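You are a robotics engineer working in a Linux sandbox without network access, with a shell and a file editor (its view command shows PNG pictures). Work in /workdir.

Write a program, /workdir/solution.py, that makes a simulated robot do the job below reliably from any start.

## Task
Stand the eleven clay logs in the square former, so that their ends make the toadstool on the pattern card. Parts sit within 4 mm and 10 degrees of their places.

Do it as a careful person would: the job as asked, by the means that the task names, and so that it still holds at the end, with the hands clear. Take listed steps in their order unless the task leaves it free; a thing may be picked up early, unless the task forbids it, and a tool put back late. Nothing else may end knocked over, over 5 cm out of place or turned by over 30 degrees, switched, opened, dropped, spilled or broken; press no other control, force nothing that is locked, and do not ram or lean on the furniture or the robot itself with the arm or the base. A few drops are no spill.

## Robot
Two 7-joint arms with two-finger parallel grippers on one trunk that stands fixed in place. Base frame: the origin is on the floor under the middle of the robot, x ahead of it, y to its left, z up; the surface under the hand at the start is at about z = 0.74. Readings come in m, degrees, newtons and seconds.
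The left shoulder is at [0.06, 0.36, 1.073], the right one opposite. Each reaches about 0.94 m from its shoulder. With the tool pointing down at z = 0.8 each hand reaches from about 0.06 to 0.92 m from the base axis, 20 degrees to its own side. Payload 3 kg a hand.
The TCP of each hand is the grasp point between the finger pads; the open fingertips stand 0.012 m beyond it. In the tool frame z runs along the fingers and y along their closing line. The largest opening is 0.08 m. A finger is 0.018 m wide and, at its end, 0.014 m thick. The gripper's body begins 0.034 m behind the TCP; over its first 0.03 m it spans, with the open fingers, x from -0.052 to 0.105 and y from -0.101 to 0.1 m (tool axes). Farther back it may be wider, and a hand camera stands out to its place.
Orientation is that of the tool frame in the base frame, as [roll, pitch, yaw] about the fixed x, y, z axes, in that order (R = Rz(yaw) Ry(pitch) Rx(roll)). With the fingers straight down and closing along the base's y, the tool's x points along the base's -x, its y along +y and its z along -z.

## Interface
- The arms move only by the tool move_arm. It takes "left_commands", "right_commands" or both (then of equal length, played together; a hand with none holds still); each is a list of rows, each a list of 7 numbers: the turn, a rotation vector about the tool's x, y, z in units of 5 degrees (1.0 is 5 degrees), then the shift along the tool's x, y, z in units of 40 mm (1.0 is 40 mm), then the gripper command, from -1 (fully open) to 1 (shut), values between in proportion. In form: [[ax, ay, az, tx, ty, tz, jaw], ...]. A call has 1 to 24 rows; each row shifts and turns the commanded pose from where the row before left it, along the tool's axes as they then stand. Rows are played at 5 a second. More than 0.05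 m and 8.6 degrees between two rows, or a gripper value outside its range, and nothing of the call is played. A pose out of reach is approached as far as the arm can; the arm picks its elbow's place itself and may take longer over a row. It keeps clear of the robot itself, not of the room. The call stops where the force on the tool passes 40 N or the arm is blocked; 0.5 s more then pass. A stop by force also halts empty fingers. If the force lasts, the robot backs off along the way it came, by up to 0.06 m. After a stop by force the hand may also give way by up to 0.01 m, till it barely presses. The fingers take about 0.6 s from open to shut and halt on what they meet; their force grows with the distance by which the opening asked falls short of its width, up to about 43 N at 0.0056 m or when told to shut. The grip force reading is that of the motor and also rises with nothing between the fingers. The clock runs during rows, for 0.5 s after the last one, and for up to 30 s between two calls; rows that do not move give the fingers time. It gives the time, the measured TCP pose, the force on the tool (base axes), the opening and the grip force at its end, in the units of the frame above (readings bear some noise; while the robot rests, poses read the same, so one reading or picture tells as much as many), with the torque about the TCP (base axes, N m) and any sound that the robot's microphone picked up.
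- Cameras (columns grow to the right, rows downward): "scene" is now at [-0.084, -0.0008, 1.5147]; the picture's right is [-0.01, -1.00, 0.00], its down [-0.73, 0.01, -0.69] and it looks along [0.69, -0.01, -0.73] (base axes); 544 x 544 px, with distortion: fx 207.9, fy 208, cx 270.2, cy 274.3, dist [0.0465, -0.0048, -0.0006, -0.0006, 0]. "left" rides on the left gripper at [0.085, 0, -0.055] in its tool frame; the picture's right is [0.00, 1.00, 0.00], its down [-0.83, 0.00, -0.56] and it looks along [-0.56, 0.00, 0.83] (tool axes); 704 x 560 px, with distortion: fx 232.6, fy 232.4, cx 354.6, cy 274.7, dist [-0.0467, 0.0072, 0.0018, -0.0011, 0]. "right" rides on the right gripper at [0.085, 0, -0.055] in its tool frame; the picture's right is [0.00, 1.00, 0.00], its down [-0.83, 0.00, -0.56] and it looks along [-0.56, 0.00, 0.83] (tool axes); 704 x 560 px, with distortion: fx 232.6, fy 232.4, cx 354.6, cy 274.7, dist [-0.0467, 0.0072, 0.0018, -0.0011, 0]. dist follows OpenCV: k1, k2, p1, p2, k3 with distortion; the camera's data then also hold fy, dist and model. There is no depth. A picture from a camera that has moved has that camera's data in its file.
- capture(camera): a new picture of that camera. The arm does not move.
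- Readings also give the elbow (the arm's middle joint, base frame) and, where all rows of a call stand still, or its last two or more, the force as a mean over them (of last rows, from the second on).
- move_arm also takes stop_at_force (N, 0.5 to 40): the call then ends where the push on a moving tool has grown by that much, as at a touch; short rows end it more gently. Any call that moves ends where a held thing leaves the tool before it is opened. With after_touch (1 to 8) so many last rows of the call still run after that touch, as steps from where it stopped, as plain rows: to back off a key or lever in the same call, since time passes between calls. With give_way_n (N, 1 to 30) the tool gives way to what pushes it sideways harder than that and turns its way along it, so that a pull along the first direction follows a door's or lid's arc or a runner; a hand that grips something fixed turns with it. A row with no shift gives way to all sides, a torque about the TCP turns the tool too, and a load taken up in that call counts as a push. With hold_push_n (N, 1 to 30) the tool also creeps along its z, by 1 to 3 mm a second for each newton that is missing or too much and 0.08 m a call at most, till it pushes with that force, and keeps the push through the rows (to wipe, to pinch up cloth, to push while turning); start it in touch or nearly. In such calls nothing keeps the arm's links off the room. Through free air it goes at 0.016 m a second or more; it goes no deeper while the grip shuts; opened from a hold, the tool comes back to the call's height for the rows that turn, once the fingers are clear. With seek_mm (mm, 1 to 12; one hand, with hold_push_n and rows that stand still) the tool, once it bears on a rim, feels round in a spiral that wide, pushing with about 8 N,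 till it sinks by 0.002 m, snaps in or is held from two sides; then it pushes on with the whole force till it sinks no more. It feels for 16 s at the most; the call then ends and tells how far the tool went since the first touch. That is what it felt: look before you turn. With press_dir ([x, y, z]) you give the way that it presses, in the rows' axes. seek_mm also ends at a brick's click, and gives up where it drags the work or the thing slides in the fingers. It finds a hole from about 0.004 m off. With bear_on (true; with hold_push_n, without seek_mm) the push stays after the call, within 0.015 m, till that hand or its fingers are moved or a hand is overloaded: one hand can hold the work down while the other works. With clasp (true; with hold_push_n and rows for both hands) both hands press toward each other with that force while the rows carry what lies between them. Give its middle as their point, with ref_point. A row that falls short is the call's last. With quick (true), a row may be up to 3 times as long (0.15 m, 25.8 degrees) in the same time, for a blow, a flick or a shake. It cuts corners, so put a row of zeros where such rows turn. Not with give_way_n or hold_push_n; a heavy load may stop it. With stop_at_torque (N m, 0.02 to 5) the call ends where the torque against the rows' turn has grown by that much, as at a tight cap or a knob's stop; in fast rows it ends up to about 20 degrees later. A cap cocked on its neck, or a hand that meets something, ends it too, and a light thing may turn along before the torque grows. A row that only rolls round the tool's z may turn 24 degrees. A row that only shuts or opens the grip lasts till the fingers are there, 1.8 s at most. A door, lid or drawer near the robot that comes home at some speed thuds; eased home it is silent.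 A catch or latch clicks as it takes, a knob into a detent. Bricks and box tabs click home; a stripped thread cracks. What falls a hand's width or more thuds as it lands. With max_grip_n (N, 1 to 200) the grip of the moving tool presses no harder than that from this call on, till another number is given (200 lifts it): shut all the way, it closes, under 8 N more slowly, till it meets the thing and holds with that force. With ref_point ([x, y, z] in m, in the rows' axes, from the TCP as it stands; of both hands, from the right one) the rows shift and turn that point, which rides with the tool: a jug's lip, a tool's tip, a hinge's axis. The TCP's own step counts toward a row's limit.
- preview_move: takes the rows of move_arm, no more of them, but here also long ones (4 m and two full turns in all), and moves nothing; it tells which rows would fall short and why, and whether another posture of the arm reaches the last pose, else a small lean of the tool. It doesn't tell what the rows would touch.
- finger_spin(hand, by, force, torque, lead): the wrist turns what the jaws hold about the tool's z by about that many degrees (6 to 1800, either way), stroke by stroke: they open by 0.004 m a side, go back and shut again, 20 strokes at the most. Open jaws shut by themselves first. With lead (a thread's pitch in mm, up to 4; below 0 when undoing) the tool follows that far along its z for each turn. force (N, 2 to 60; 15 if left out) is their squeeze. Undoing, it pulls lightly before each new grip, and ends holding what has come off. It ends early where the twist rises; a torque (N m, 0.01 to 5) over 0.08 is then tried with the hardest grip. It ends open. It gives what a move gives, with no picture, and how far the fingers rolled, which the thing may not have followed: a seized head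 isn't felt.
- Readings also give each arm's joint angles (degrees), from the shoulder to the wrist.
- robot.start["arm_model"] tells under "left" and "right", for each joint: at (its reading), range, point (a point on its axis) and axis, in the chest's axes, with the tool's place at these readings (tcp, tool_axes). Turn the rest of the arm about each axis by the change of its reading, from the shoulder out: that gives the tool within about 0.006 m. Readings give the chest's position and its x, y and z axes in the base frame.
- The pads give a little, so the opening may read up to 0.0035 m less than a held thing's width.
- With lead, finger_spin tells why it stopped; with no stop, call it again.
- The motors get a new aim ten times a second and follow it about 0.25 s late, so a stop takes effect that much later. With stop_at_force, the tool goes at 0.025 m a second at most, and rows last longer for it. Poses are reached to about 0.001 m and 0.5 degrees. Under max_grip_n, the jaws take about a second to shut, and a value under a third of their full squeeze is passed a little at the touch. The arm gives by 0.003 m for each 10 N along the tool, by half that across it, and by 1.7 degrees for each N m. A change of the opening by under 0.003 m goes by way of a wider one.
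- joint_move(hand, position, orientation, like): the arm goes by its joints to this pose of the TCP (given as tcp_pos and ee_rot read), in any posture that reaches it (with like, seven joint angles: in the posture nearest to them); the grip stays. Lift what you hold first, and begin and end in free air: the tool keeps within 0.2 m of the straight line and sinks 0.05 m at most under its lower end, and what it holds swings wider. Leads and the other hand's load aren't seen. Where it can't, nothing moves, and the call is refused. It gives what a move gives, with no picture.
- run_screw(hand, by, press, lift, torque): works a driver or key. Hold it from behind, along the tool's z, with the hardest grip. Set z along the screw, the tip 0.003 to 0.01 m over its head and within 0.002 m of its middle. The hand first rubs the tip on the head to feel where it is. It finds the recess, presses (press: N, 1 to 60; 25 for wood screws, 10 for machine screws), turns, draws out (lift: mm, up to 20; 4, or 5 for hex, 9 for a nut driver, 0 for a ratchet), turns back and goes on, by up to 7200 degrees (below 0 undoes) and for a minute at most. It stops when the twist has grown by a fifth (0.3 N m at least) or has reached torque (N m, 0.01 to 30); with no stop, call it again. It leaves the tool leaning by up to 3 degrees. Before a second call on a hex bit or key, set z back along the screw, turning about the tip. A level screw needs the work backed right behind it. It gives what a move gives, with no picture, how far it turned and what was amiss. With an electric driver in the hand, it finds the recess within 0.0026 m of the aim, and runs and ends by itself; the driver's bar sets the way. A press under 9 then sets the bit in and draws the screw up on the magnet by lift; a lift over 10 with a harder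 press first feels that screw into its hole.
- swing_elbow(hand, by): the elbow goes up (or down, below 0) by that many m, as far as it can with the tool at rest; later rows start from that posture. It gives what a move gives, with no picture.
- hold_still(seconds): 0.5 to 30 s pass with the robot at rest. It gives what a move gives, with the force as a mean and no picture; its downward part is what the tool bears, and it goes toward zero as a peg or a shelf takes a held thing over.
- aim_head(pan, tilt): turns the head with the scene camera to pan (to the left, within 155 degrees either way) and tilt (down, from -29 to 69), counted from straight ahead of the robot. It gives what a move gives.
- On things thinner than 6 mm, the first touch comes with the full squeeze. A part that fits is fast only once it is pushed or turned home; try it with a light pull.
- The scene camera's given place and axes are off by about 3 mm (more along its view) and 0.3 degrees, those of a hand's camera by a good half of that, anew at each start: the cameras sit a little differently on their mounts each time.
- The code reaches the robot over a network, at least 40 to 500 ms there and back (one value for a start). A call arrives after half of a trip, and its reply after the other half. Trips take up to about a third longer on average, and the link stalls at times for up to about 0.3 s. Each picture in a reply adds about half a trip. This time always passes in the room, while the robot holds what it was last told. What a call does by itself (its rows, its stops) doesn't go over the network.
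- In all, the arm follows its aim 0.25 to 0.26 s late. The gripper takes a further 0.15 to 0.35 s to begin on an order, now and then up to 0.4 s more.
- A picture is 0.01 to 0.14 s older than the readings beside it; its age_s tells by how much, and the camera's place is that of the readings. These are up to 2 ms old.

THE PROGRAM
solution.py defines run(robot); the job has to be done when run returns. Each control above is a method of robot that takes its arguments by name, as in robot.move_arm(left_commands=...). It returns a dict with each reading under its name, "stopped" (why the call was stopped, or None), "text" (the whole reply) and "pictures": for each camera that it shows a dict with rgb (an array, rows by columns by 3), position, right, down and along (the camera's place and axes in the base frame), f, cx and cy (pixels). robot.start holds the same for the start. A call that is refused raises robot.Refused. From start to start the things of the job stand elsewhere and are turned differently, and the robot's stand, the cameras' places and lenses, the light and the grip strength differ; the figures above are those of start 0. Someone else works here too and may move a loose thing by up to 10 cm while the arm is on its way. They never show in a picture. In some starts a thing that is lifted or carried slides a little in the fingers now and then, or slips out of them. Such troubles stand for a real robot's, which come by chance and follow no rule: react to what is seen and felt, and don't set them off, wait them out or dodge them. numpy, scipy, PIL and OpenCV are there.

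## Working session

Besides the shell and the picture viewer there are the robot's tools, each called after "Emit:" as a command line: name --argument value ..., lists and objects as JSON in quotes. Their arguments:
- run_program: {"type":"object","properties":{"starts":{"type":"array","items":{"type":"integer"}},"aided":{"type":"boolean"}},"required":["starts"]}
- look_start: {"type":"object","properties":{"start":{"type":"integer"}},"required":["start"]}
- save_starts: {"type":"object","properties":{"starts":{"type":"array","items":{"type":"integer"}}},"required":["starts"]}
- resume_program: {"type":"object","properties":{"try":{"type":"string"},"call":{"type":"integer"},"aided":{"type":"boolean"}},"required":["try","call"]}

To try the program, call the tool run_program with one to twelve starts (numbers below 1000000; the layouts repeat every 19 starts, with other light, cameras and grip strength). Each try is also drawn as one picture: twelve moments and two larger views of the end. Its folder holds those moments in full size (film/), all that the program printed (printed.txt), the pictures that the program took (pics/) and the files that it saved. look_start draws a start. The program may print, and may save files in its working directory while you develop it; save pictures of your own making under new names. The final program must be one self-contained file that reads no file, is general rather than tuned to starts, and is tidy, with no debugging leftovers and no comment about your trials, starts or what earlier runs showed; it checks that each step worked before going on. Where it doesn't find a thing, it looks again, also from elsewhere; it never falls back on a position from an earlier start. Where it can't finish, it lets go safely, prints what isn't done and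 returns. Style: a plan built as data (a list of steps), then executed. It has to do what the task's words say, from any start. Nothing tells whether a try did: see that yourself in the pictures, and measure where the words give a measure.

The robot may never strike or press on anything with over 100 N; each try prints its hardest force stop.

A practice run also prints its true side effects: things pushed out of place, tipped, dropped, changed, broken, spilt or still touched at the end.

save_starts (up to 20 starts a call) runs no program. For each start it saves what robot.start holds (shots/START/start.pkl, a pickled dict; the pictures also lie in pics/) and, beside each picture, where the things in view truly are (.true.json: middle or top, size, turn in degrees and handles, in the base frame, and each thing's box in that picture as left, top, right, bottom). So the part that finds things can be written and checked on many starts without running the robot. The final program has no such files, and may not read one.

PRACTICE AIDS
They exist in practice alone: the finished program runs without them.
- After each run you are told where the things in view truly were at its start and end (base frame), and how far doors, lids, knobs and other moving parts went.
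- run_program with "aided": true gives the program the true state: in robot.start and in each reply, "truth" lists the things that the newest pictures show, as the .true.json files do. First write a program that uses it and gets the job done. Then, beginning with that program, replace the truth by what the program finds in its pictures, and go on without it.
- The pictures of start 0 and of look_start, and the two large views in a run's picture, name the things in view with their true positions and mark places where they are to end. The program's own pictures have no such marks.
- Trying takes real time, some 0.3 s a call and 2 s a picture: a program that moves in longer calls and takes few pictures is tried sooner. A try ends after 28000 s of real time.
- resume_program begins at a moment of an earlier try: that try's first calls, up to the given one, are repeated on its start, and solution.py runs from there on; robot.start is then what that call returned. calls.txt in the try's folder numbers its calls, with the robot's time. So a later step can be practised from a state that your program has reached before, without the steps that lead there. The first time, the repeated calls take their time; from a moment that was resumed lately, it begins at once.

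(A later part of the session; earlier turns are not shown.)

```bash
cd /workdir; cat src/10_head.py src/20_geom.py src/30_view.py
```

```text
"""Stand eleven clay logs in the square former so that their ends show the toadstool.

Lengths are in metres and angles in radians unless a name says otherwise. A pose is a 4 x 4 matrix.
"""
import itertools
import math
from collections import Counter
from contextlib import suppress
from dataclasses import dataclass, replace
from functools import cache, cached_property, partial
from typing import Callable

import cv2
import numpy as np
from scipy import ndimage
from scipy.linalg import block_diag
from scipy.spatial import ConvexHull
from scipy.spatial.transform import Rotation

MM = 0.001
DEG = math.pi / 180
HANDS = ("left", "right")
UP = np.array([0.0, 0.0, 1.0])
TABLE = 0.74
MAX_OPENING, FINGERTIP, PAD_END, PAD_HALF = 80 * MM, 12 * MM, 9 * MM, 8.7 * MM

LOG_HEIGHT = 40 * MM
LOG_INSET = 0.5 * MM
LOG_TIP = 0.6 * MM
INNER, OUTER, FLANGE = 36 * MM, 42.2 * MM, 54.7 * MM
LEDGE, FLOOR, RIM, BEVEL = 9 * MM, 10 * MM, 32 * MM, 1.6 * MM
CARD_WIDTH, CARD_LENGTH, CARD_LEAN = 0.42, 0.305, 30 * DEG
PRINT_SCALE, PRINT_MIDDLE = 3.11, (0.071, 0.134)
BLOCK_HALF, BLOCK_HEIGHT, PIN_HEIGHT = (0.075, 0.03), 0.028, 0.15

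# The cells of the card: colour, and corners in mm (anticlockwise, the cap towards +y).
CELLS = {
    "yellow": ("yellow", [(-36, 36), (-36, 7), (-30, 20), (-19, 31), (-7, 36)]),
    "curved blue": ("blue", [(36, 36), (7, 36), (19, 31), (30, 20), (36, 7)]),
    "large red": ("red", [(-15, 7), (6, 7), (19, 31), (7, 36), (-7, 36), (-19, 31)]),
    "small red": ("red", [(-36, 7), (-15, 7), (-19, 31), (-30, 20)]),
    "medium red": ("red", [(6, 7), (36, 7), (30, 20), (19, 31)]),
    "brown": ("brown", [(-36, 7), (-9, -5), (6, -5), (36, 7)]),
    "small blue": ("blue", [(-36, -23), (-15, -23), (-9, -5), (-36, 7)]),
    "cream": ("cream", [(-15, -23), (7, -23), (6, -5), (-9, -5)]),
    "large blue": ("blue", [(7, -23), (36, -23), (36, 7), (6, -5)]),
    "dark green": ("dark green", [(-36, -36), (3, -36), (12, -23), (-36, -23)]),
    "light green": ("light green", [(3, -36), (36, -36), (36, -23), (12, -23)]),
}

# The white spots on the cap: middle and radius in mm.
SPOTS = {
    "large red": [(8, 28, 3), (-7, 26, 4.4), (0, 14, 3.2)],
    "small red": [(-23.2, 15.6, 3.6)],
    "medium red": [(19, 20, 3.6), (28, 12, 2.4)],
}

# Where the pads sit flat on a log, the best way first: closing direction in degrees, and the point between them in mm.
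GRIPS = {
    "yellow": [(135, -30.2, 30.4)],
    "curved blue": [(45, 30.2, 30.4)],
    "large red": [(0, 0, 28), (90, -1.7, 21.5), (152, -4.3, 23)],
    "small red": [(90, -21.5, 18.7), (155, -22.5, 13.7)],
    "medium red": [(90, 19.1, 18.8), (152, 24.4, 13.7), (45, 16.3, 15.5)],
    "brown": [(90, -1.5, 1)],
    "small blue": [(0, -22.6, -6), (66, -29.8, -10.6)],
    "cream": [(161.6, -2.9, -19.7), (90, -1.8, -14)],
    "large blue": [(0, 21, -10), (112, 30.3, -10.2)],
    "dark green": [(90, -14.7, -29.5)],
    "light green": [(90, 22, -29.5)],
}

# Colours as log(red / green) and log(blue / green), with the white of the palm as zero, and how far they may stray.
TINTS = {
    "yellow": (0.19, -1.06, 0.25), "blue": (-0.35, 0.17, 0.10), "red": (0.90, -0.11, 0.35),
    "brown": (0.32, -0.40, 0.11), "cream": (0.065, -0.185, 0.055), "dark green": (-0.53, -0.50, 0.17),
    "light green": (-0.30, -0.79, 0.18), "wood": (0.26, -0.39, 0.09), "grey": (0.0, -0.01, 0.055),
}
SHEEN = 0.78  # where clay mirrors a lamp, this share of its colour is left


# ---------------------------------------------------------------- geometry

def pose_of(rotation=np.eye(3), position=(0, 0, 0)):
    pose = np.eye(4)
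    pose[:3, :3], pose[:3, 3] = rotation, position
    return pose


def turn(vector):
    return cv2.Rodrigues(np.array(vector, float))[0]


def flat_pose(x, y, z, yaw):
    return pose_of(turn(UP * yaw), (x, y, z))


def shifted(pose, step):
    return pose_of(pose[:3, :3], pose[:3, 3] + step)


def raised(pose, by):
    return shifted(pose, UP * by)


def nudged(pose, step):
    """The pose after a shift and a turn about its own origin, both in the outer axes."""
    return pose_of(turn(step[3:]) @ pose[:3, :3], pose[:3, 3] + step[:3])


def inverse(pose):
    return pose_of(pose[:3, :3].T, -pose[:3, :3].T @ pose[:3, 3])


def apply(pose, points):
    return points @ pose[:3, :3].T + pose[:3, 3]


def yaw_of(pose):
    return math.atan2(pose[1, 0], pose[0, 0])


def lean_of(pose):
    return math.acos(np.clip(pose[2, 2], -1, 1))


def wrap(angle, period=2 * math.pi):
    return (angle + period / 2) % period - period / 2


def unit(vectors):
    return vectors / np.maximum(np.linalg.norm(vectors, axis=-1, keepdims=True), 1e-12)


def difference(a, b):
    """The shift and the rotation vector that take pose a to pose b, in the outer axes."""
    return b[:3, 3] - a[:3, 3], cv2.Rodrigues(b[:3, :3] @ a[:3, :3].T)[0].ravel()


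def apart(a, b, shift, rotation):
    """Whether two poses differ by more than this shift or this turn."""
    return bool((np.linalg.norm(difference(a, b), axis=1) > (shift, rotation)).any())


def angles(stop, step, start=0):
    """A range of angles that is given in degrees."""
    return np.radians(np.arange(start, stop, step))


def level(angle):
    return np.array([math.cos(angle), math.sin(angle), 0.0])


def outward_normals(polygon):
    sides = unit(np.roll(polygon, -1, 0) - polygon)
    return np.c_[sides[:, 1], -sides[:, 0]]


def facings(polygon):
    """The directions in which the longer sides of a polygon's hull face."""
    hull = polygon[ConvexHull(polygon).vertices]
    x, y = outward_normals(hull)[np.linalg.norm(np.roll(hull, -1, 0) - hull, axis=1) > 4 * MM].T
    return np.arctan2(y, x) % (2 * math.pi)


def log_outline(cell):
    """A log is a little smaller than its cell, and its sharpest corners are blunt."""
    after = outward_normals(cell)
    before = np.roll(after, 1, 0)
    corners = cell - LOG_INSET * (after + before) / (1 + (after * before).sum(1))[:, None]
    outline = []
    for i, corner in enumerate(corners):
        back, on = unit(corners[i - 1] - corner), unit(corners[(i + 1) % len(corners)] - corner)
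        gape = np.linalg.norm(back - on)
        outline += [corner + back * LOG_TIP / gape, corner + on * LOG_TIP / gape] if gape < 0.5 else [corner]
    return np.array(outline)


def convex_pieces(polygon):
    if cv2.isContourConvex(np.float32(polygon / MM)):
        return [polygon]
    return [polygon[[0, i, i + 1]] for i in range(1, len(polygon) - 1)]


def band(polygon, nearest, farthest, spacing):
    """Grid points at a distance inside the polygon's edge (below 0: outside it)."""
    low, high = polygon.min(0) + min(nearest, 0), polygon.max(0) - min(nearest, 0)
    grid = itertools.product(*(np.arange(a, b, spacing) for a, b in zip(low, high)))
    contour = np.float32(polygon / MM)
    return np.array([point for point in grid
                     if nearest <= cv2.pointPolygonTest(contour, np.divide(point, MM), True) * MM <= farthest])


def stacked(points, *heights):
    return np.array([(x, y, z) for z in heights for x, y in points])


def prism(polygon, low, high):
    return stacked(polygon, low, high)


def box(xs, ys, zs):
    return np.array(list(itertools.product(xs, ys, zs)), float)


def square(half):
    return half * np.array([(-1, -1), (1, -1), (1, 1), (-1, 1)], float)


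class Solid:
    """Convex pieces, with points along the edges that a camera can make out."""

    def __init__(self, pieces, edges=(), spacing=1.2 * MM, crease_weight=0.2, bright_above=math.inf):
        self.pieces, self.crease_weight = pieces, crease_weight
        self.corners = np.vstack(pieces)
        self.middle = (self.corners.min(0) + self.corners.max(0)) / 2
        self.radius = np.linalg.norm(self.corners - self.middle, axis=1).max()
        self.planes = [np.unique(ConvexHull(piece).equations.round(7), axis=0) for piece in pieces]
        rows = [np.r_[a + (b - a) * share, unit(b - a), one, other]
                for a, b, one, other in edges
                for count in [int(np.linalg.norm(b - a) / spacing)]
                for share in (np.arange(1, count) / max(count, 1))]
        rows = np.array(rows).reshape(-1, 12)
        self.points, self.tangents, self.face, self.other_face = (rows[:, i:i + 3] for i in (0, 3, 6, 9))
        self.skin = self.points[::2]
        self.bright = self.points[:, 2] > bright_above

    def gaps(self, pose, points):
        """About how far each point lies outside this solid."""
        points = apply(inverse(pose), points)
        return np.min([(points @ planes[:, :3].T + planes[:, 3]).max(1) for planes in self.planes], axis=0)

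    def hides(self, pose, eye, points, margin):
        """Which of the points lie behind this solid, grown by the margin, as seen from the eye."""
        back = inverse(pose)
        eye, points = apply(back, eye), apply(back, points)
        hidden = np.zeros(len(points), bool)
        for planes in self.planes:
            start = planes[:, :3] @ eye + planes[:, 3] - margin
            rate = (points - eye) @ planes[:, :3].T
            share = -start / np.where(np.abs(rate) < 1e-12, 1e-12, rate)
            enters = np.where(rate <= -1e-12, share, 0).max(1)
            hidden |= enters < np.where(rate > -1e-12, share, 1).min(1).clip(max=1)
        return hidden


def ring_edges(polygon, z, cap, sides=None):
    normals = np.c_[outward_normals(polygon), np.zeros(len(polygon))] if sides is None else sides
    ring = prism(polygon, z, z)[:len(polygon)]
    return [(ring[i], ring[(i + 1) % len(ring)], cap, normals[i]) for i in range(len(ring))]


def prism_edges(polygon, low, high):
    normals = np.c_[outward_normals(polygon), np.zeros(len(polygon))]
    upright = [(np.r_[corner, low], np.r_[corner, high], normals[i - 1], normals[i]) for i, corner in enumerate(polygon)]
    return ring_edges(polygon, high, UP) + ring_edges(polygon, low, -UP) + upright


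def spot_edges(middle, radius):
    ends = [[middle + level(angle) * radius + level(angle + math.pi / 2) * side * 1.3 * MM for side in (-1, 1)]
            for angle in angles(360, 24)]
    return [(a, b, UP, np.zeros(3)) for a, b in ends]


class LogShape(Solid):
    """A log's frame has the axes of the card, and its origin at the centre of the foot."""

    def __init__(self, name):
        self.name, self.colour = name, CELLS[name][0]
        outline = log_outline(np.array(CELLS[name][1]) * MM)
        moments = cv2.moments(np.float32(outline / MM))
        self.home = np.array([moments["m10"], moments["m01"]]) / moments["m00"] * MM
        self.outline = outline - self.home
        self.core = stacked(band(self.outline, 1.2 * MM, 4 * MM, 3 * MM), 4 * MM, 20 * MM, 36 * MM)
        self.top = stacked(band(self.outline, 1.2 * MM, 4 * MM, 1.5 * MM), LOG_HEIGHT)
        edges = prism_edges(self.outline, 0, LOG_HEIGHT)
        for x, y, radius in np.reshape(SPOTS.get(name, []), (-1, 3)) * MM:
            edges += spot_edges(np.r_[(x, y) - self.home, LOG_HEIGHT], radius)
        super().__init__([prism(piece, 0, LOG_HEIGHT) for piece in convex_pieces(self.outline)], edges)
        self.skin = np.vstack([self.skin, stacked(band(self.outline, 2 * MM, 1, 6 * MM), 0, LOG_HEIGHT)])

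    def other_way_up(self, pose):
        """The poses with the ends swapped in which the log looks the same as in this one."""
        flips = (pose_of(turn(np.r_[unit(corner), 0] * math.pi), UP * LOG_HEIGHT) for corner in self.outline)
        return [pose @ flip for flip in flips if self.gaps(flip, self.corners).max() < 1 * MM]

    def set_down(self, rotation):
        """The pose in which the log, so turned, touches the floor with its middle over the origin."""
        x, y, _ = rotation @ UP * LOG_HEIGHT / 2
        return pose_of(rotation, (-x, -y, -(self.corners @ rotation[2]).min()))

    @cached_property
    def rests(self):
        """Ways to put the log down, upright first: each as its pose, the one it comes to rest in, and how far it falls."""
        rolls = np.unique(np.r_[angles(360, 6), facings(self.outline)].round(4))
        poses = [self.set_down(turn((0, math.pi / 2, 0)) @ turn(-UP * roll)) for roll in rolls]
        heights = np.array([pose[2, 3] for pose in poses])
        lower = np.arange(len(rolls)) + np.argmin([np.roll(heights, by) for by in (1, 0, -1)], axis=0) - 1
        ends = np.arange(len(rolls))
        for _ in rolls:
            ends = lower[ends] % len(rolls)
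        return ([(np.eye(4), 0, 0.0), (self.set_down(turn((math.pi, 0, 0))), 1, 0.0)]
                + list(zip(poses, ends + 2, heights - heights[ends])))


def former_shape():
    """The former's frame has its origin under its middle."""
    wall = box((-OUTER, OUTER), (INNER, OUTER), (LEDGE, RIM - BEVEL))
    wall = np.vstack([wall, box((-OUTER, OUTER), (INNER + BEVEL, OUTER), (RIM,))])
    walls = [wall @ turn(UP * k * math.pi / 2).T for k in range(4)]
    inward = -np.c_[outward_normals(square(1)), np.zeros(4)]
    edges = (prism_edges(square(FLANGE), 0, LEDGE)[:8] + ring_edges(square(OUTER), RIM, UP)
             + prism_edges(square(OUTER), LEDGE, RIM)[8:] + ring_edges(square(INNER + BEVEL), RIM, UP, inward))
    return Solid(walls + [prism(square(FLANGE), 0, LEDGE)], edges, 2 * MM, 1.0, RIM - 0.1 * MM)


def on_card(across, up):
    """Points on the card's face. The card's frame is at the middle of its foot, with x pointing away behind it."""
    return np.stack([up * math.sin(CARD_LEAN), across, up * math.cos(CARD_LEAN)], -1)


def on_print(points):
    return on_card(PRINT_MIDDLE[0] - PRINT_SCALE * points[:, 0], PRINT_MIDDLE[1] + PRINT_SCALE * points[:, 1])


def card_shape():
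    face = on_card(np.array([-1, 1, 1, -1]) * CARD_WIDTH / 2, np.array([0, 0, 1, 1]) * CARD_LENGTH)
    front = turn((0, CARD_LEAN, 0)) @ (-1, 0, 0)
    rings = [face] + [on_print(np.array(corners) * MM) for _, corners in CELLS.values()]
    edges = [(a, b, front, front) for ring in rings for a, b in zip(ring, np.roll(ring, -1, 0))]
    return Solid([np.vstack([face, face - front * 3 * MM])], edges, 8 * MM, 1.0)


def hand_shape(opening):
    """The fingers and the palm in the tool frame, as far as the hand's own camera sees them."""
    pieces = [box((-30 * MM, 24 * MM), (-150 * MM, 150 * MM), (-90 * MM, -34 * MM))]
    for side in (-1, 1):
        def across(*offsets):
            return [side * (opening / 2 + offset * MM) for offset in offsets]
        pieces.append(box((-8.7 * MM, 8.7 * MM), across(0, 14), (-6 * MM, 11.5 * MM)))
        pieces.append(np.vstack([box((-9 * MM, 9 * MM), across(9, 16), (-4 * MM,)),
                                 box((-11 * MM, 11 * MM), across(15, 30), (-24 * MM, -34 * MM))]))
    return Solid(pieces)


SHAPES = {name: LogShape(name) for name in CELLS}
FORMER, CARD = former_shape(), card_shape()
BLOCK = Solid([prism(square(1) * BLOCK_HALF, 0, BLOCK_HEIGHT)],
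              prism_edges(square(1) * BLOCK_HALF, 0, BLOCK_HEIGHT), 4 * MM)


# ---------------------------------------------------------------- pictures and model fitting

OPPONENT = np.float32([[0.33, 0.33, 0.33], [0.8, -0.8, 0.0], [0.4, 0.4, -0.8]])
SLOPE_FILTER = np.float32([[-0.027, -0.216, -0.484, 0, 0.484, 0.216, 0.027]])


def sample(image, pixels):
    """The image's values at a two-dimensional array of pixels."""
    return cv2.remap(image, np.float32(pixels), None, cv2.INTER_LINEAR, borderMode=cv2.BORDER_REPLICATE)


def camera_pose(picture):
    left, _, right = np.linalg.svd(np.array([picture["right"], picture["down"], picture["along"]], float).T)
    return pose_of(left @ right, picture["position"])


class Mount:
    """Where a hand's camera is said to sit on the tool, and where it is found to sit."""

    def __init__(self, stated):
        self.stated, self.pose = stated, stated.copy()


class View:
    def __init__(self, picture, tool, mount, opening):
        self.tool, self.mount = tool, mount
        self.fingers = hand_shape(opening)
        self.rgb = np.ascontiguousarray(picture["rgb"], np.uint8)
        self.focal = np.array([picture["f"], picture.get("fy", picture["f"])])
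        self.centre = np.array([picture["cx"], picture["cy"]])
        self.dist = np.array(picture.get("dist", np.zeros(5)), float)
        self.size = np.array(self.rgb.shape[1::-1])
        self.maps = {}

    @property
    def camera(self):
        return self.tool @ self.mount.pose

    @property
    def eye(self):
        return self.camera[:3, 3]

    def project(self, points):
        """Pixels of points; those behind or far beside the camera land far outside the picture."""
        local = apply(inverse(self.camera), points)
        depth = np.maximum(local[..., 2], 1e-4)
        x, y = local[..., 0] / depth, local[..., 1] / depth
        k1, k2, p1, p2, k3 = self.dist
        r2 = np.minimum(x * x + y * y, 5.0)
        radial = 1 + r2 * (k1 + r2 * (k2 + r2 * k3))
        cx, cy = x.clip(-2.3, 2.3), y.clip(-2.3, 2.3)
        bent = np.stack([x * radial + 2 * p1 * cx * cy + p2 * (r2 + 2 * cx * cx),
                         y * radial + 2 * p2 * cx * cy + p1 * (r2 + 2 * cy * cy)], -1)
        return (bent * self.focal + self.centre).clip(-5000, 5000)

    def rays(self, pixels):
        matrix = np.array([[self.focal[0], 0, self.centre[0]], [0, self.focal[1], self.centre[1]], [0, 0, 1]])
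        flat = cv2.undistortPointsIter(np.float64(pixels).reshape(-1, 1, 2), matrix, self.dist, None, None, (1, 20, 0))
        return np.c_[flat[:, 0], np.ones(len(flat))] @ self.camera[:3, :3].T

    def on_level(self, pixels, z):
        rays = self.rays(pixels)
        return self.eye + rays * ((z - self.eye[2]) / np.minimum(rays[:, 2], -1e-3))[:, None]

    def inside(self, pixels, border=4):
        columns, rows = pixels[..., 0], pixels[..., 1]
        return (np.minimum(columns, rows) > border) & (columns < self.size[0] - 1 - border) & (rows < self.size[1] - 1 - border)

    @cached_property
    def clear(self):
        """1 where the hand does not hide the room."""
        grid = np.stack(np.meshgrid(*(np.arange(1.5, length, 4) for length in self.size)), -1)
        hidden = self.fingers.hides(self.tool, self.eye, self.eye + 0.3 * unit(self.rays(grid)), 1.5 * MM)
        return cv2.resize(np.uint8(~hidden).reshape(grid.shape[:2]), self.rgb.shape[1::-1])

    def colour_map(self, colour):
        """How well each pixel matches the colour, from 0 to 255. Grey counts where it has edges."""
        if colour not in self.maps:
            levels = np.log(cv2.GaussianBlur(np.float32(self.rgb), (0, 0), 0.8) + 3)
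            width, height = self.size
            palm = np.median(levels[height * 7 // 8::2, width // 6:-width // 6:2].reshape(-1, 3), axis=0)
            red, green, blue = cv2.split(levels - palm)
            redness, blueness, spread = TINTS[colour]
            red, blue = red - green, blue - green
            strength = ((red * redness + blue * blueness) / (redness ** 2 + blueness ** 2)).clip(SHEEN, 1)
            stray = ((red - strength * redness) ** 2 + (blue - strength * blueness) ** 2) / spread ** 2
            match = np.exp(-stray.clip(max=4) ** 2)
            if colour == "red":
                match = np.maximum(match, ndimage.binary_fill_holes(match > 0.3))
            if colour == "grey":
                slope = np.hypot(*np.gradient(green))
                match = cv2.GaussianBlur(match * (slope / 0.03).clip(0, 1), (0, 0), 1.5)
            self.maps[colour] = np.uint8(match * 255)
        return self.maps[colour]

    def shows(self, colour, pixels):
        return sample(self.colour_map(colour), pixels) / np.float32(255)

    def sees(self, pixels):
        return self.inside(pixels) & (sample(self.clear, pixels) > 0)


@dataclass(eq=False)
class Thing:
    """A solid at a pose: in the base frame, or in the tool frame of the hand that holds it."""
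    shape: Solid
    pose: np.ndarray
    held: bool = False
    score: float = 0.0

    def seen_from(self, view):
        return view.tool @ self.pose if self.held else self.pose

    def moved(self, pose):
        return Thing(self.shape, pose, self.held)


def stands(log):
    return lean_of(log.pose) < 6 * DEG


def middle_of(log):
    return apply(log.pose, UP * LOG_HEIGHT / 2)


@dataclass
class Marks:
    """Points on a thing's edges as one view should show them."""
    points: np.ndarray
    pixels: np.ndarray
    normals: np.ndarray
    rim: np.ndarray
    bright: np.ndarray

    def only(self, keep):
        return Marks(*(values[keep] for values in vars(self).values()))


def may_overlap(view, one, other):
    sights = [apply(item.seen_from(view), item.shape.middle) - view.eye for item in (one, other)]
    spans = [math.asin(min(item.shape.radius / np.linalg.norm(sight), 1)) for item, sight in zip((one, other), sights)]
    return unit(sights[0]) @ unit(sights[1]) > math.cos(sum(spans))


def visible_marks(view, thing, others):
    shape, pose, eye = thing.shape, thing.seen_from(view), view.eye
    sight = unit(apply(inverse(pose), eye) - shape.points)
    one, other = (sight * shape.face).sum(1), (sight * shape.other_face).sum(1)
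    points = apply(pose, shape.points)
    pixels = view.project(points)
    keep = np.flatnonzero((np.maximum(one, other) > 0.02) & view.inside(pixels))
    blockers = [(shape, pose, -0.15 * MM)] * (len(shape.pieces) > 1) + [(view.fingers, view.tool, 0.6 * MM)]
    blockers += [(item.shape, item.seen_from(view), 0.2 * MM) for item in others
                 if item.shape is not shape and may_overlap(view, item, thing)]
    for solid, where, margin in blockers:
        if len(keep):
            keep = keep[~solid.hides(where, eye, points[keep], margin)]
    points, pixels, one, other = points[keep], pixels[keep], one[keep], other[keep]
    along = view.project(points + shape.tangents[keep] @ pose[:3, :3].T * 0.1 * MM) - pixels
    normals = unit(along)[:, ::-1] * (1, -1)
    faces = np.array([shape.face[keep], shape.other_face[keep]])
    seen, beyond = np.where((one > 0.02)[:, None], faces, faces[::-1])
    outward = beyond - seen * (seen * beyond).sum(1)[:, None]
    outward = view.project(points + outward @ pose[:3, :3].T * 0.1 * MM) - pixels
    normals *= np.where((normals * outward).sum(1) < 0, -1, 1)[:, None]
    marks = Marks(shape.points[keep], pixels, normals, np.minimum(one, other) < 0.02, shape.bright[keep])
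    return marks.only(np.linalg.norm(along, axis=1) > 0.02)


def measure_edges(view, marks, reach):
    """For each mark, the offset in pixels to the clearest edge across it, and that edge's contrast."""
    offsets = np.arange(-reach - 2, reach + 2.01, 0.5)
    lines = marks.pixels[:, None] + marks.normals[:, None] * offsets[None, :, None]
    along = (marks.normals[:, ::-1] * (1, -1))[:, None]
    profile = sum(np.float32(sample(view.rgb, lines + along * step)) for step in (-1, 0, 1)) / 3
    slope = cv2.filter2D(cv2.transform(profile, OPPONENT), -1, SLOPE_FILTER)
    slope[..., 0] *= np.where(marks.bright[:, None] & (slope[..., 0] > 0), 0.1, 1)
    contrast = np.sqrt(np.einsum("ijk,ijk->ij", slope, slope))
    peaks = (contrast >= np.roll(contrast, 1, 1)) & (contrast >= np.roll(contrast, -1, 1)) & (np.abs(offsets) <= reach)
    best = (contrast * peaks * np.exp(-0.5 * (offsets / reach) ** 2)).argmax(1).clip(1, len(offsets) - 2)
    rows = np.arange(len(best))
    low, top, high = (contrast[rows, best + k] for k in (-1, 0, 1))
    fine = (0.5 * (high - low) / np.maximum(2 * top - low - high, 1e-6)).clip(-0.5, 0.5)
    return offsets[best] + 0.5 * fine, top * peaks[rows, best]
```

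```bash
cd /workdir; cat src/35_fit.py src/40_find.py src/50_arm.py
```

```text
# How far a thing may be from where it is thought to be: shifts, then turns, in its outer axes.
RESTING = np.array([1.0, 1.0, 1e-6, 1e-6, 1e-6, 1.0])
LOOSE = np.array([10 * MM] * 3 + [20 * DEG] * 3)
SEATED = np.array([1 * MM, 1 * MM, 1e-6, 1e-6, 1e-6, 2 * DEG])
WEDGED = np.array([1 * MM, 1 * MM, 1 * MM, 1 * DEG, 1 * DEG, 2 * DEG])
IN_FINGERS = np.array([0.5 * MM, 1 * MM, 2 * MM, 1 * DEG, 0.3 * DEG, 2 * DEG])
SWUNG = np.array([1 * MM, 1 * MM, 2 * MM, 2 * DEG, 6 * DEG, 2 * DEG])
MOUNT_DOUBT = np.array([2 * MM] * 3 + [0.2 * DEG] * 3)


def stiffness(doubt, lever):
    """What holds a pose where it is, when the doubt is about a point at this lever from its origin."""
    at_point = np.eye(6)
    at_point[:3, 3:] = np.cross(np.eye(3), lever).T
    return at_point.T * doubt ** -2.0 @ at_point


def fit(things, views, others=(), reaches=(5, 3, 1.5), doubt=RESTING, calibrate=False):
    """Move the things till their edges lie on those in the pictures, and score each by how many do.

    A held thing turns about the pads. With calibrate, the cameras' mounts are adjusted too.
    """
    mounts = list({id(view.mount): view.mount for view in views}.values()) if calibrate else []
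    blocks = list(things) + mounts
    anchors = [thing.pose for thing in things] + [mount.stated for mount in mounts]
    springs = block_diag(*(stiffness(doubt, thing.held * (UP * PAD_END - thing.pose[:3, 3])) for thing in things),
                         *[np.diag(MOUNT_DOUBT ** -2.0)] * len(mounts))
    blockers = list(things) + list(others)
    for reach in reaches:
        found = []
        for view, thing in itertools.product(views, things):
            marks = visible_marks(view, thing, blockers)
            if len(marks.points) > 3:
                offsets, contrast = measure_edges(view, marks, reach)
                weights = (contrast / 8).clip(0, 1) ** 2 * np.where(marks.rim, 1, thing.shape.crease_weight)
                found.append((view, thing, marks, marks.pixels + marks.normals * offsets[:, None], weights))
        for scale in (0.5 * reach, 0.3 * reach, 0.25 * reach):
            normal = springs.copy()
            pull = springs @ np.concatenate([np.concatenate(difference(block.pose, anchor))
                                             for block, anchor in zip(blocks, anchors)])
            for view, thing, marks, targets, weights in found:
                points = apply(thing.seen_from(view), marks.points)
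                pixels = view.project(points[:, None] + np.vstack([np.zeros(3), np.eye(3) * 1e-5]))
                misses = ((targets - pixels[:, 0]) * marks.normals).sum(1)
                slopes = ((pixels[:, 1:] - pixels[:, :1]) * marks.normals[:, None]).sum(2) / 1e-5
                in_tool, slopes_in_tool = apply(inverse(view.tool), points), slopes @ view.tool[:3, :3]
                terms = [(thing, in_tool, slopes_in_tool) if thing.held else (thing, points, slopes)]
                terms += [(view.mount, in_tool, -slopes_in_tool)] * calibrate
                columns = np.concatenate([6 * blocks.index(block) + np.arange(6) for block, _, _ in terms])
                jacobian = np.hstack([np.c_[slope, np.cross(at - block.pose[:3, 3], slope)] for block, at, slope in terms])
                weighted = jacobian.T * weights / (1 + (misses / scale) ** 2) ** 2
                normal[np.ix_(columns, columns)] += weighted @ jacobian
                pull[columns] += weighted @ misses
            for block, step in zip(blocks, np.linalg.solve(normal, pull).reshape(-1, 6)):
                block.pose = nudged(block.pose, step)
    for thing in things:
        hits = total = 0.0
        for view, _, marks, targets, weights in (entry for entry in found if entry[1] is thing):
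            misses = ((targets - view.project(apply(thing.seen_from(view), marks.points))) * marks.normals).sum(1)
            worth = np.where(marks.rim, 1, thing.shape.crease_weight)
            hits += (np.exp(-0.5 * (misses / (0.4 * reaches[-1])) ** 2) * (weights / worth * 8).clip(0, 1) * worth).sum()
            total += worth.sum()
        thing.score = hits / (total + 5)


# ---------------------------------------------------------------- searching the table

LAYER = 4 * MM
WORKSPACE = np.array([(0.25, -0.6), (1.1, 0.55)])


def probes(colour, points, weight=1.0):
    """Points where a colour should show, or with a weight below 0 should not."""
    return [(colour, point, weight / len(points)) for point in points]


def log_probes(shape):
    shadow = shape.outline[ConvexHull(shape.outline).vertices]
    outside = stacked(band(shadow, -7 * MM, -3 * MM, 4.5 * MM), LAYER, LOG_HEIGHT - LAYER)
    return probes(shape.colour, shape.core) + probes(shape.colour, outside, -0.7)


def patch_probes(colour, height):
    """A patch of colour of a log's size, whatever way the log lies."""
    ring = np.array([level(angle) for angle in angles(360, 30)])
    return probes(colour, ring * 8 * MM + UP * height) + probes(colour, ring * 45 * MM + UP * height, -1.0)


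def former_probes():
    inside = np.vstack([stacked(band(square(OUTER), 0, 6 * MM, 6 * MM), RIM),
                        stacked(band(square(FLANGE), 0, 7 * MM, 7 * MM), LEDGE)])
    return probes("grey", inside) + probes("grey", stacked(band(square(FLANGE), -18 * MM, -8 * MM, 10 * MM), 0), -0.7)


def block_probes():
    top = square(1) * BLOCK_HALF
    return (probes("wood", stacked(band(top, 2 * MM, 12 * MM, 10 * MM), BLOCK_HEIGHT))
            + probes("wood", stacked(band(top, -18 * MM, -8 * MM, 10 * MM), BLOCK_HEIGHT), -1.0))


def card_probes():
    lower = [CELLS[name] for name in ("dark green", "light green", "small blue", "cream", "large blue")]
    return [probe for colour, corners in lower
            for probe in probes(colour, on_print(band(np.array(corners) * MM, 0.5 * MM, 3 * MM, 3.2 * MM)), 0.2)]


class Evidence:
    """How strongly the views agree on each colour, on level grids over a patch of the table."""

    def __init__(self, views, corners, step):
        self.views, self.step = views, step
        self.grid = np.stack(np.meshgrid(*(np.arange(a, b, step) for a, b in zip(*corners)), indexing="ij"), -1)
        self.layers = {}

    def add_layers(self, marks):
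        wanted = {(colour, round(point[2] / LAYER)) for colour, point, _ in marks} - set(self.layers)
        for layer in {layer for _, layer in wanted}:
            points = np.dstack([self.grid, np.full(self.grid.shape[:2], TABLE + layer * LAYER)])
            sights = [(view, pixels, np.float32(view.sees(pixels)))
                      for view in self.views for pixels in [np.float32(view.project(points))]]
            for colour in (colour for colour, other in wanted if other == layer):
                agreed = sum(view.shows(colour, pixels) * seen for view, pixels, seen in sights)
                self.layers[colour, layer] = (agreed + 0.03) / (sum(seen for _, _, seen in sights) + 0.1)

    def match(self, marks, yaw):
        total = np.zeros(self.grid.shape[:2], np.float32)
        points = np.array([point for _, point, _ in marks]) @ turn(UP * yaw).T / (self.step, self.step, LAYER)
        rows, columns = total.shape
        for (colour, _, weight), (i, j, layer) in zip(marks, np.round(points).astype(int).tolist()):
            if abs(i) < rows and abs(j) < columns:
                part = self.layers[colour, layer][max(i, 0):rows + min(i, 0), max(j, 0):columns + min(j, 0)]
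                total[max(-i, 0):rows - max(i, 0), max(-j, 0):columns - max(j, 0)] += weight * part
        return total

    def search(self, marks, yaws, count=1, allowed=None):
        """The places that match best, each as its score and a pose for each yaw, the best one first."""
        self.add_layers(marks)
        scores = np.array([self.match(marks, yaw) for yaw in yaws])
        if allowed:
            scores[:, ~allowed(self.grid)] = -1
        places, near = [], math.ceil(10 * MM / self.step)
        for _ in range(count):
            i, j = np.unravel_index(scores.max(0).argmax(), scores.shape[1:])
            rows, columns = slice(max(i - near, 0), i + near + 1), slice(max(j - near, 0), j + near + 1)
            patch = scores[:, rows, columns].reshape(len(yaws), -1)
            spots = self.grid[rows, columns].reshape(-1, 2)[patch.argmax(1)]
            places.append((patch.max(), [flat_pose(*spots[k], TABLE, yaws[k]) for k in np.argsort(-patch.max(1))]))
            scores[:, max(i - 2 * near, 0):i + 2 * near, max(j - 2 * near, 0):j + 2 * near] = -1
        return places


def share_seen(view, thing, others):
    return len(visible_marks(view, thing, others).points) / len(thing.shape.points)


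def colour_at(view, colour, points, others):
    """How well the view shows the colour at the points, and which of them it sees at all."""
    pixels = view.project(points)[None]
    seen = view.sees(pixels)[0]
    for item in others:
        seen &= ~item.shape.hides(item.seen_from(view), view.eye, points, 0)
    return view.shows(colour, pixels)[0], seen


def colour_share(thing, points, views, others):
    """Of these points of a log, how many of the visible ones show the log's colour."""
    matches = [[0.0]]
    for view in views:
        near = [item for item in others if item.shape is not thing.shape and may_overlap(view, item, thing)]
        shown, seen = colour_at(view, thing.shape.colour, apply(thing.seen_from(view), points), near)
        matches.append(shown[seen])
    return float(np.concatenate(matches).mean())


def best_fit(shape, poses, views, others, doubt=RESTING):
    """Fit a log from each of the poses, in the views that show the place best, and keep the best fit."""
    trials = [Thing(shape, pose) for pose in poses]
    views = sorted(views, key=lambda view: -share_seen(view, trials[0], others)
                   / np.linalg.norm(view.eye - poses[0][:3, 3]))[:4]
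    for count, reaches in ((1 if doubt is RESTING else 3, (7, 4, 2)), (4, (4, 2.5, 1.5))):
        for trial in trials:
            fit([trial], views[:count], others, reaches, doubt)
        kinds = []
        for trial in sorted(trials, key=lambda trial: -trial.score):
            if all(apart(trial.pose, kind.pose, 3 * MM, 10 * DEG) for kind in kinds):
                kinds.append(trial)
        trials = kinds[:4]
    for trial in trials:
        trial.score *= min(colour_share(trial, shape.core, views, others) / 0.6, 1)
    return max(trials, key=lambda trial: trial.score)


def best_packed(shape, poses, views, others):
    """Fit a log that stands among others. Their edges run close to its own, so the colour of its top counts too."""
    trials = [Thing(shape, pose) for pose in poses]
    for trial in trials:
        fit([trial], views, others, (4, 2.5), SEATED if len(views) == 1 else WEDGED)
        top = colour_share(trial, shape.top, views, others)
        trial.score = trial.score * min(top / 0.8, 1) ** 2 + 0.15 * top
    return max(trials, key=lambda trial: trial.score)


def best_former(poses, views, others, reaches):
    """Fit the former from each of the poses. Its edges run side by side, so the best fit is then tried a little aside."""
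    for reaches in (reaches, (2.5, 1.5)):
        trials = [Thing(FORMER, pose) for pose in poses]
        for trial in trials:
            fit([trial], views, others, reaches)
        best = max(trials, key=lambda trial: trial.score)
        poses = [best.pose] + [shifted(best.pose, step) for step in stacked(square(1.3 * MM), 0)]
    return best


def find_standing(names, views, others, allowed):
    """The best reading of the views as these logs standing on the table, no two in one place."""
    evidence, found = Evidence(views, WORKSPACE, 3.5 * MM), {}
    for colour in {CELLS[name][0] for name in names}:
        group = [SHAPES[name] for name in names if CELLS[name][0] == colour]
        options = [[best_fit(shape, poses, views, others)
                    for score, poses in evidence.search(log_probes(shape), angles(360, 24), len(group) + 1, allowed)
                    if score > 0.35] + [None] for shape in group]
        readings = [[log for log in reading if log] for reading in itertools.product(*options)]
        best = max((reading for reading in readings
                    if all(apart(a.pose, b.pose, 12 * MM, math.inf) for a, b in itertools.combinations(reading, 2))),
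                   key=lambda reading: sum(log.score - 0.3 for log in reading))
        found.update({log.shape.name: log for log in best})
    return found


class Hull:
    """The space around a spot that no view denies a colour, on a grid."""
    STEP, SIZE = 3 * MM, 31

    def __init__(self, colour, spot, views, others):
        self.origin = np.r_[spot[:2] - self.STEP * (self.SIZE // 2), TABLE - self.STEP]
        points = self.origin + self.STEP * box(*[range(self.SIZE)] * 3)
        near = [item for item in others if np.linalg.norm(item.pose[:2, 3] - spot[:2]) < 0.12]
        shown, seen = np.swapaxes([colour_at(view, colour, points, near) for view in views], 0, 1)
        agreed = np.where(seen, shown, 1).min(0) * np.minimum(0.4 + 0.25 * seen.sum(0), 1)
        free = np.all([points[:, 2] > TABLE] + [item.shape.gaps(item.pose, points) > -MM for item in near], axis=0)
        self.values = ndimage.gaussian_filter(np.float32(agreed * free).reshape([self.SIZE] * 3), 0.6)
        blurred = ndimage.gaussian_filter(self.values, 2.5, mode="constant")
        self.heart, self.strength = np.array(np.unravel_index(blurred.argmax(), blurred.shape)), blurred.max()

    def poses(self, shape, rotations, count):
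        """The poses, among these turns, in which the log lies best within the hull."""
        margin = 20
        values, strides = np.pad(self.values, margin).ravel(), (self.SIZE + 2 * margin) ** np.array([2, 1, 0])
        middles = self.heart + box(*[range(-4, 5)] * 3).astype(int)
        body, starts, found = shape.core[::2] - UP * LOG_HEIGHT / 2, (middles + margin) @ strides, []
        for rotation in rotations:
            scores = values[starts[:, None] + np.round(body @ rotation.T / self.STEP).astype(int) @ strides].mean(1)
            middle = self.origin + self.STEP * middles[scores.argmax()]
            found.append((scores.max(), pose_of(rotation, middle - rotation @ UP * LOG_HEIGHT / 2)))
        return [pose for _, pose in sorted(found, key=lambda pair: -pair[0])[:count]]


def fit_anyhow(shape, hull, views, others):
    """Fit a log that may stand, lie or lean. Of fits that are about as good, the simpler one is taken."""
    def flat(rests, count):
        rotations = [turn(UP * yaw) @ shape.rests[index][0][:3, :3] for index in rests for yaw in angles(360, 15)]
        poses = [raised(pose, TABLE - apply(pose, shape.corners)[:, 2].min()) for pose in hull.poses(shape, rotations, count)]
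        return best_fit(shape, poses, views, others)

    fits = [(0.0, flat([0], 16))] + [(0.02, flat([index], 8)) for index in {end for _, end, _ in shape.rests[1:]}]
    if max(log.score for _, log in fits) < 0.7:
        poses = hull.poses(shape, Rotation.random(2500, 0).as_matrix(), 40)
        fits.append((0.06, best_fit(shape, poses, views, others, LOOSE)))
    score, pose = max(((log.score - handicap, log.pose) for handicap, log in fits), key=lambda pair: pair[0])
    pose = min([pose, *shape.other_way_up(pose)], key=lean_of)
    upright = flat_pose(*pose[:2, 3], TABLE, yaw_of(pose))
    return Thing(shape, pose if apart(pose, upright, 2.5 * MM, 3 * DEG) else upright, score=score)


# ---------------------------------------------------------------- the arms

WRIST_BACK, WRIST_ASIDE, WRIST_RADIUS, FOREARM_KINK = 0.207, 0.088, 0.065, 12 * DEG
ELBOW_UP = [0, 10, 0, 120, 0, 50, 0]


def tool_pose(position, heading=0.0, pitch=0.0):
    """Fingers down. At heading 0 the camera is on the robot's side and looks ahead; pitch swings the fingers ahead."""
    return pose_of(turn(UP * heading) @ np.diag([-1.0, 1.0, -1.0]) @ turn((0, -pitch, 0)), position)


class Arm:
    def __init__(self, robot, hand):
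        self.robot, self.hand, self.side = robot, hand, 1 if hand == "left" else -1
        model = robot.start["arm_model"][hand]
        self.shoulder, elbow, wrist = np.array(model["point"])[[0, 3, 4]] + robot.start["chest position"]
        self.upper, self.fore = np.linalg.norm(elbow - self.shoulder), np.linalg.norm(wrist - elbow)
        self.bend_range, self.roll_range = np.radians(model["range"][5:])
        self.read(robot.start)
        self.aim, self.asked_opening = self.pose, MAX_OPENING
        self.mount = Mount(inverse(self.pose) @ camera_pose(robot.start["pictures"][hand]))

    def read(self, reply):
        def value(name):
            return reply[f"{self.hand}_{name}"]
        self.pose = pose_of(Rotation.from_euler("xyz", value("ee_rot"), degrees=True).as_matrix(), value("tcp_pos"))
        self.opening, self.stopped = value("grip_width"), reply["stopped"]
        self.twist = np.abs(value("joint angles")[:5:2]).max() * DEG

    def wrist(self, pose):
        """Where the wrist's joint is when the tool has this pose."""
        towards = (self.shoulder - pose[:3, 3]) @ pose[:3, :3] * (1, 1, 0)
        return apply(pose, unit(towards) * WRIST_ASIDE - UP * WRIST_BACK)

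    def strain(self, pose):
        """How awkward the pose is for this arm: 0 if easy, infinite if out of reach."""
        x, y, z = (pose[:3, 3] - self.shoulder) @ pose[:3, :3] - (0, 0, WRIST_BACK)
        aside = math.hypot(x, y) - WRIST_ASIDE
        span, longest = math.hypot(aside, z), self.upper + self.fore
        roll = abs(wrap(-self.side * math.atan2(y, -x) - self.roll_range.mean())) - np.ptp(self.roll_range) / 2
        across = -self.side * pose[1, 3]
        if not 0.25 < span < longest - 5 * MM or roll > 8 * DEG or across > 0.25:
            return math.inf
        fold = math.acos((self.fore ** 2 + span ** 2 - self.upper ** 2) / (2 * self.fore * span))
        if math.atan2(aside, z) - fold - FOREARM_KINK < self.bend_range[0] + 6 * DEG:
            return math.inf
        return max(span - longest + 0.035, 0) / 0.015 + max(roll + 20 * DEG, 0) / (12 * DEG) + max(across, 0) / 0.15

    def heading(self, pose):
        """The hand's heading, counted so that turning from one to another never passes the wrist's stop."""
        x, y, _ = pose[:3, 3] - WRIST_BACK * pose[:3, 2] - self.shoulder
        middle = math.atan2(y, x) + self.side * self.roll_range.mean()
        return middle + wrap(math.atan2(-pose[0, 1], pose[1, 1]) - middle)

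    def course(self, start, poses, step, sweep=8 * DEG):
        """Poses one row apart, along straight lines from the start through the given ones."""
        course = [start]
        for end in poses:
            start = course[-1]
            swing = self.heading(end) - self.heading(start)
            swing = wrap(swing) if abs(wrap(swing)) < 15 * DEG else swing
            shift, tip = difference(start, pose_of(turn(-UP * swing) @ end[:3, :3], end[:3, 3]))
            count = math.ceil(max(np.linalg.norm(shift) / step, (abs(swing) + np.linalg.norm(tip)) / sweep) - 1e-6)
            course += [pose_of(turn(UP * swing * share) @ turn(tip * share) @ start[:3, :3], start[:3, 3] + shift * share)
                       for share in np.arange(1, count + 1) / max(count, 1)]
        return course

    def rows(self, course):
        jaw = np.clip(1 - 2 * self.asked_opening / MAX_OPENING, -1, 1)
        steps = (difference(np.eye(4), inverse(a) @ b) for a, b in zip(course, course[1:]))
        return [[float(value) for value in (*(rotation / (5 * DEG)), *(shift / (40 * MM)), jaw)] for shift, rotation in steps]

    def play(self, course, **options):
        rows = self.rows(course)
        for first in range(0, len(rows), 24):
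            self.read(self.robot.move_arm(**{f"{self.hand}_commands": rows[first:first + 24]}, **options))
            if self.stopped:
                break

    def can_follow(self, poses):
        rows = self.rows(self.course(self.aim, poses, math.inf, 50 * DEG))[:24]
        try:
            return "fall short" not in self.robot.preview_move(**{f"{self.hand}_commands": rows})["text"]
        except self.robot.Refused:
            return True

    def move(self, *poses, step=40 * MM, rest=1, **options):
        """Go through the poses, then rest for so many rows. Tells whether the last pose was reached."""
        goal = poses[-1]
        self.play(self.course(self.aim, poses, step) + [goal] * rest, **options)
        if not self.stopped and apart(self.pose, goal, 6 * MM, 3 * DEG):
            self.play([goal] * 6)
        reached = not self.stopped and not apart(self.pose, goal, 6 * MM, 3 * DEG)
        # A part of what is left over is the joints' lag, which the next move takes up; the rest is drift.
        drift = 1 if not reached else 0.5 if "stop_at_force" in options else 0.25
        self.aim = nudged(goal, drift * np.concatenate(difference(goal, self.pose)))
        return reached

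    def settle(self, pose, within, **options):
        """Take up the little by which the joints fall short of the pose."""
        return all(self.move(pose, **options) for _ in range(2) if apart(self.pose, pose, within, 0.8 * DEG))

    def untwist(self):
        """Bring the elbow back on top with the tool where it is, so that the rolling joints are far from their stops."""
        orientation = Rotation.from_matrix(self.aim[:3, :3]).as_euler("xyz", degrees=True)
        with suppress(self.robot.Refused):
            self.read(self.robot.joint_move(hand=self.hand, position=self.aim[:3, 3].tolist(),
                                            orientation=orientation.tolist(), like=ELBOW_UP))
            self.aim = self.pose

    def set_opening(self, opening, **options):
        self.asked_opening = min(opening, MAX_OPENING)
        self.play([self.aim] * 2, **options)

    def look(self):
        picture = self.robot.capture(camera=self.hand)["pictures"][self.hand]
        return View(picture, self.pose, self.mount, self.opening)
```

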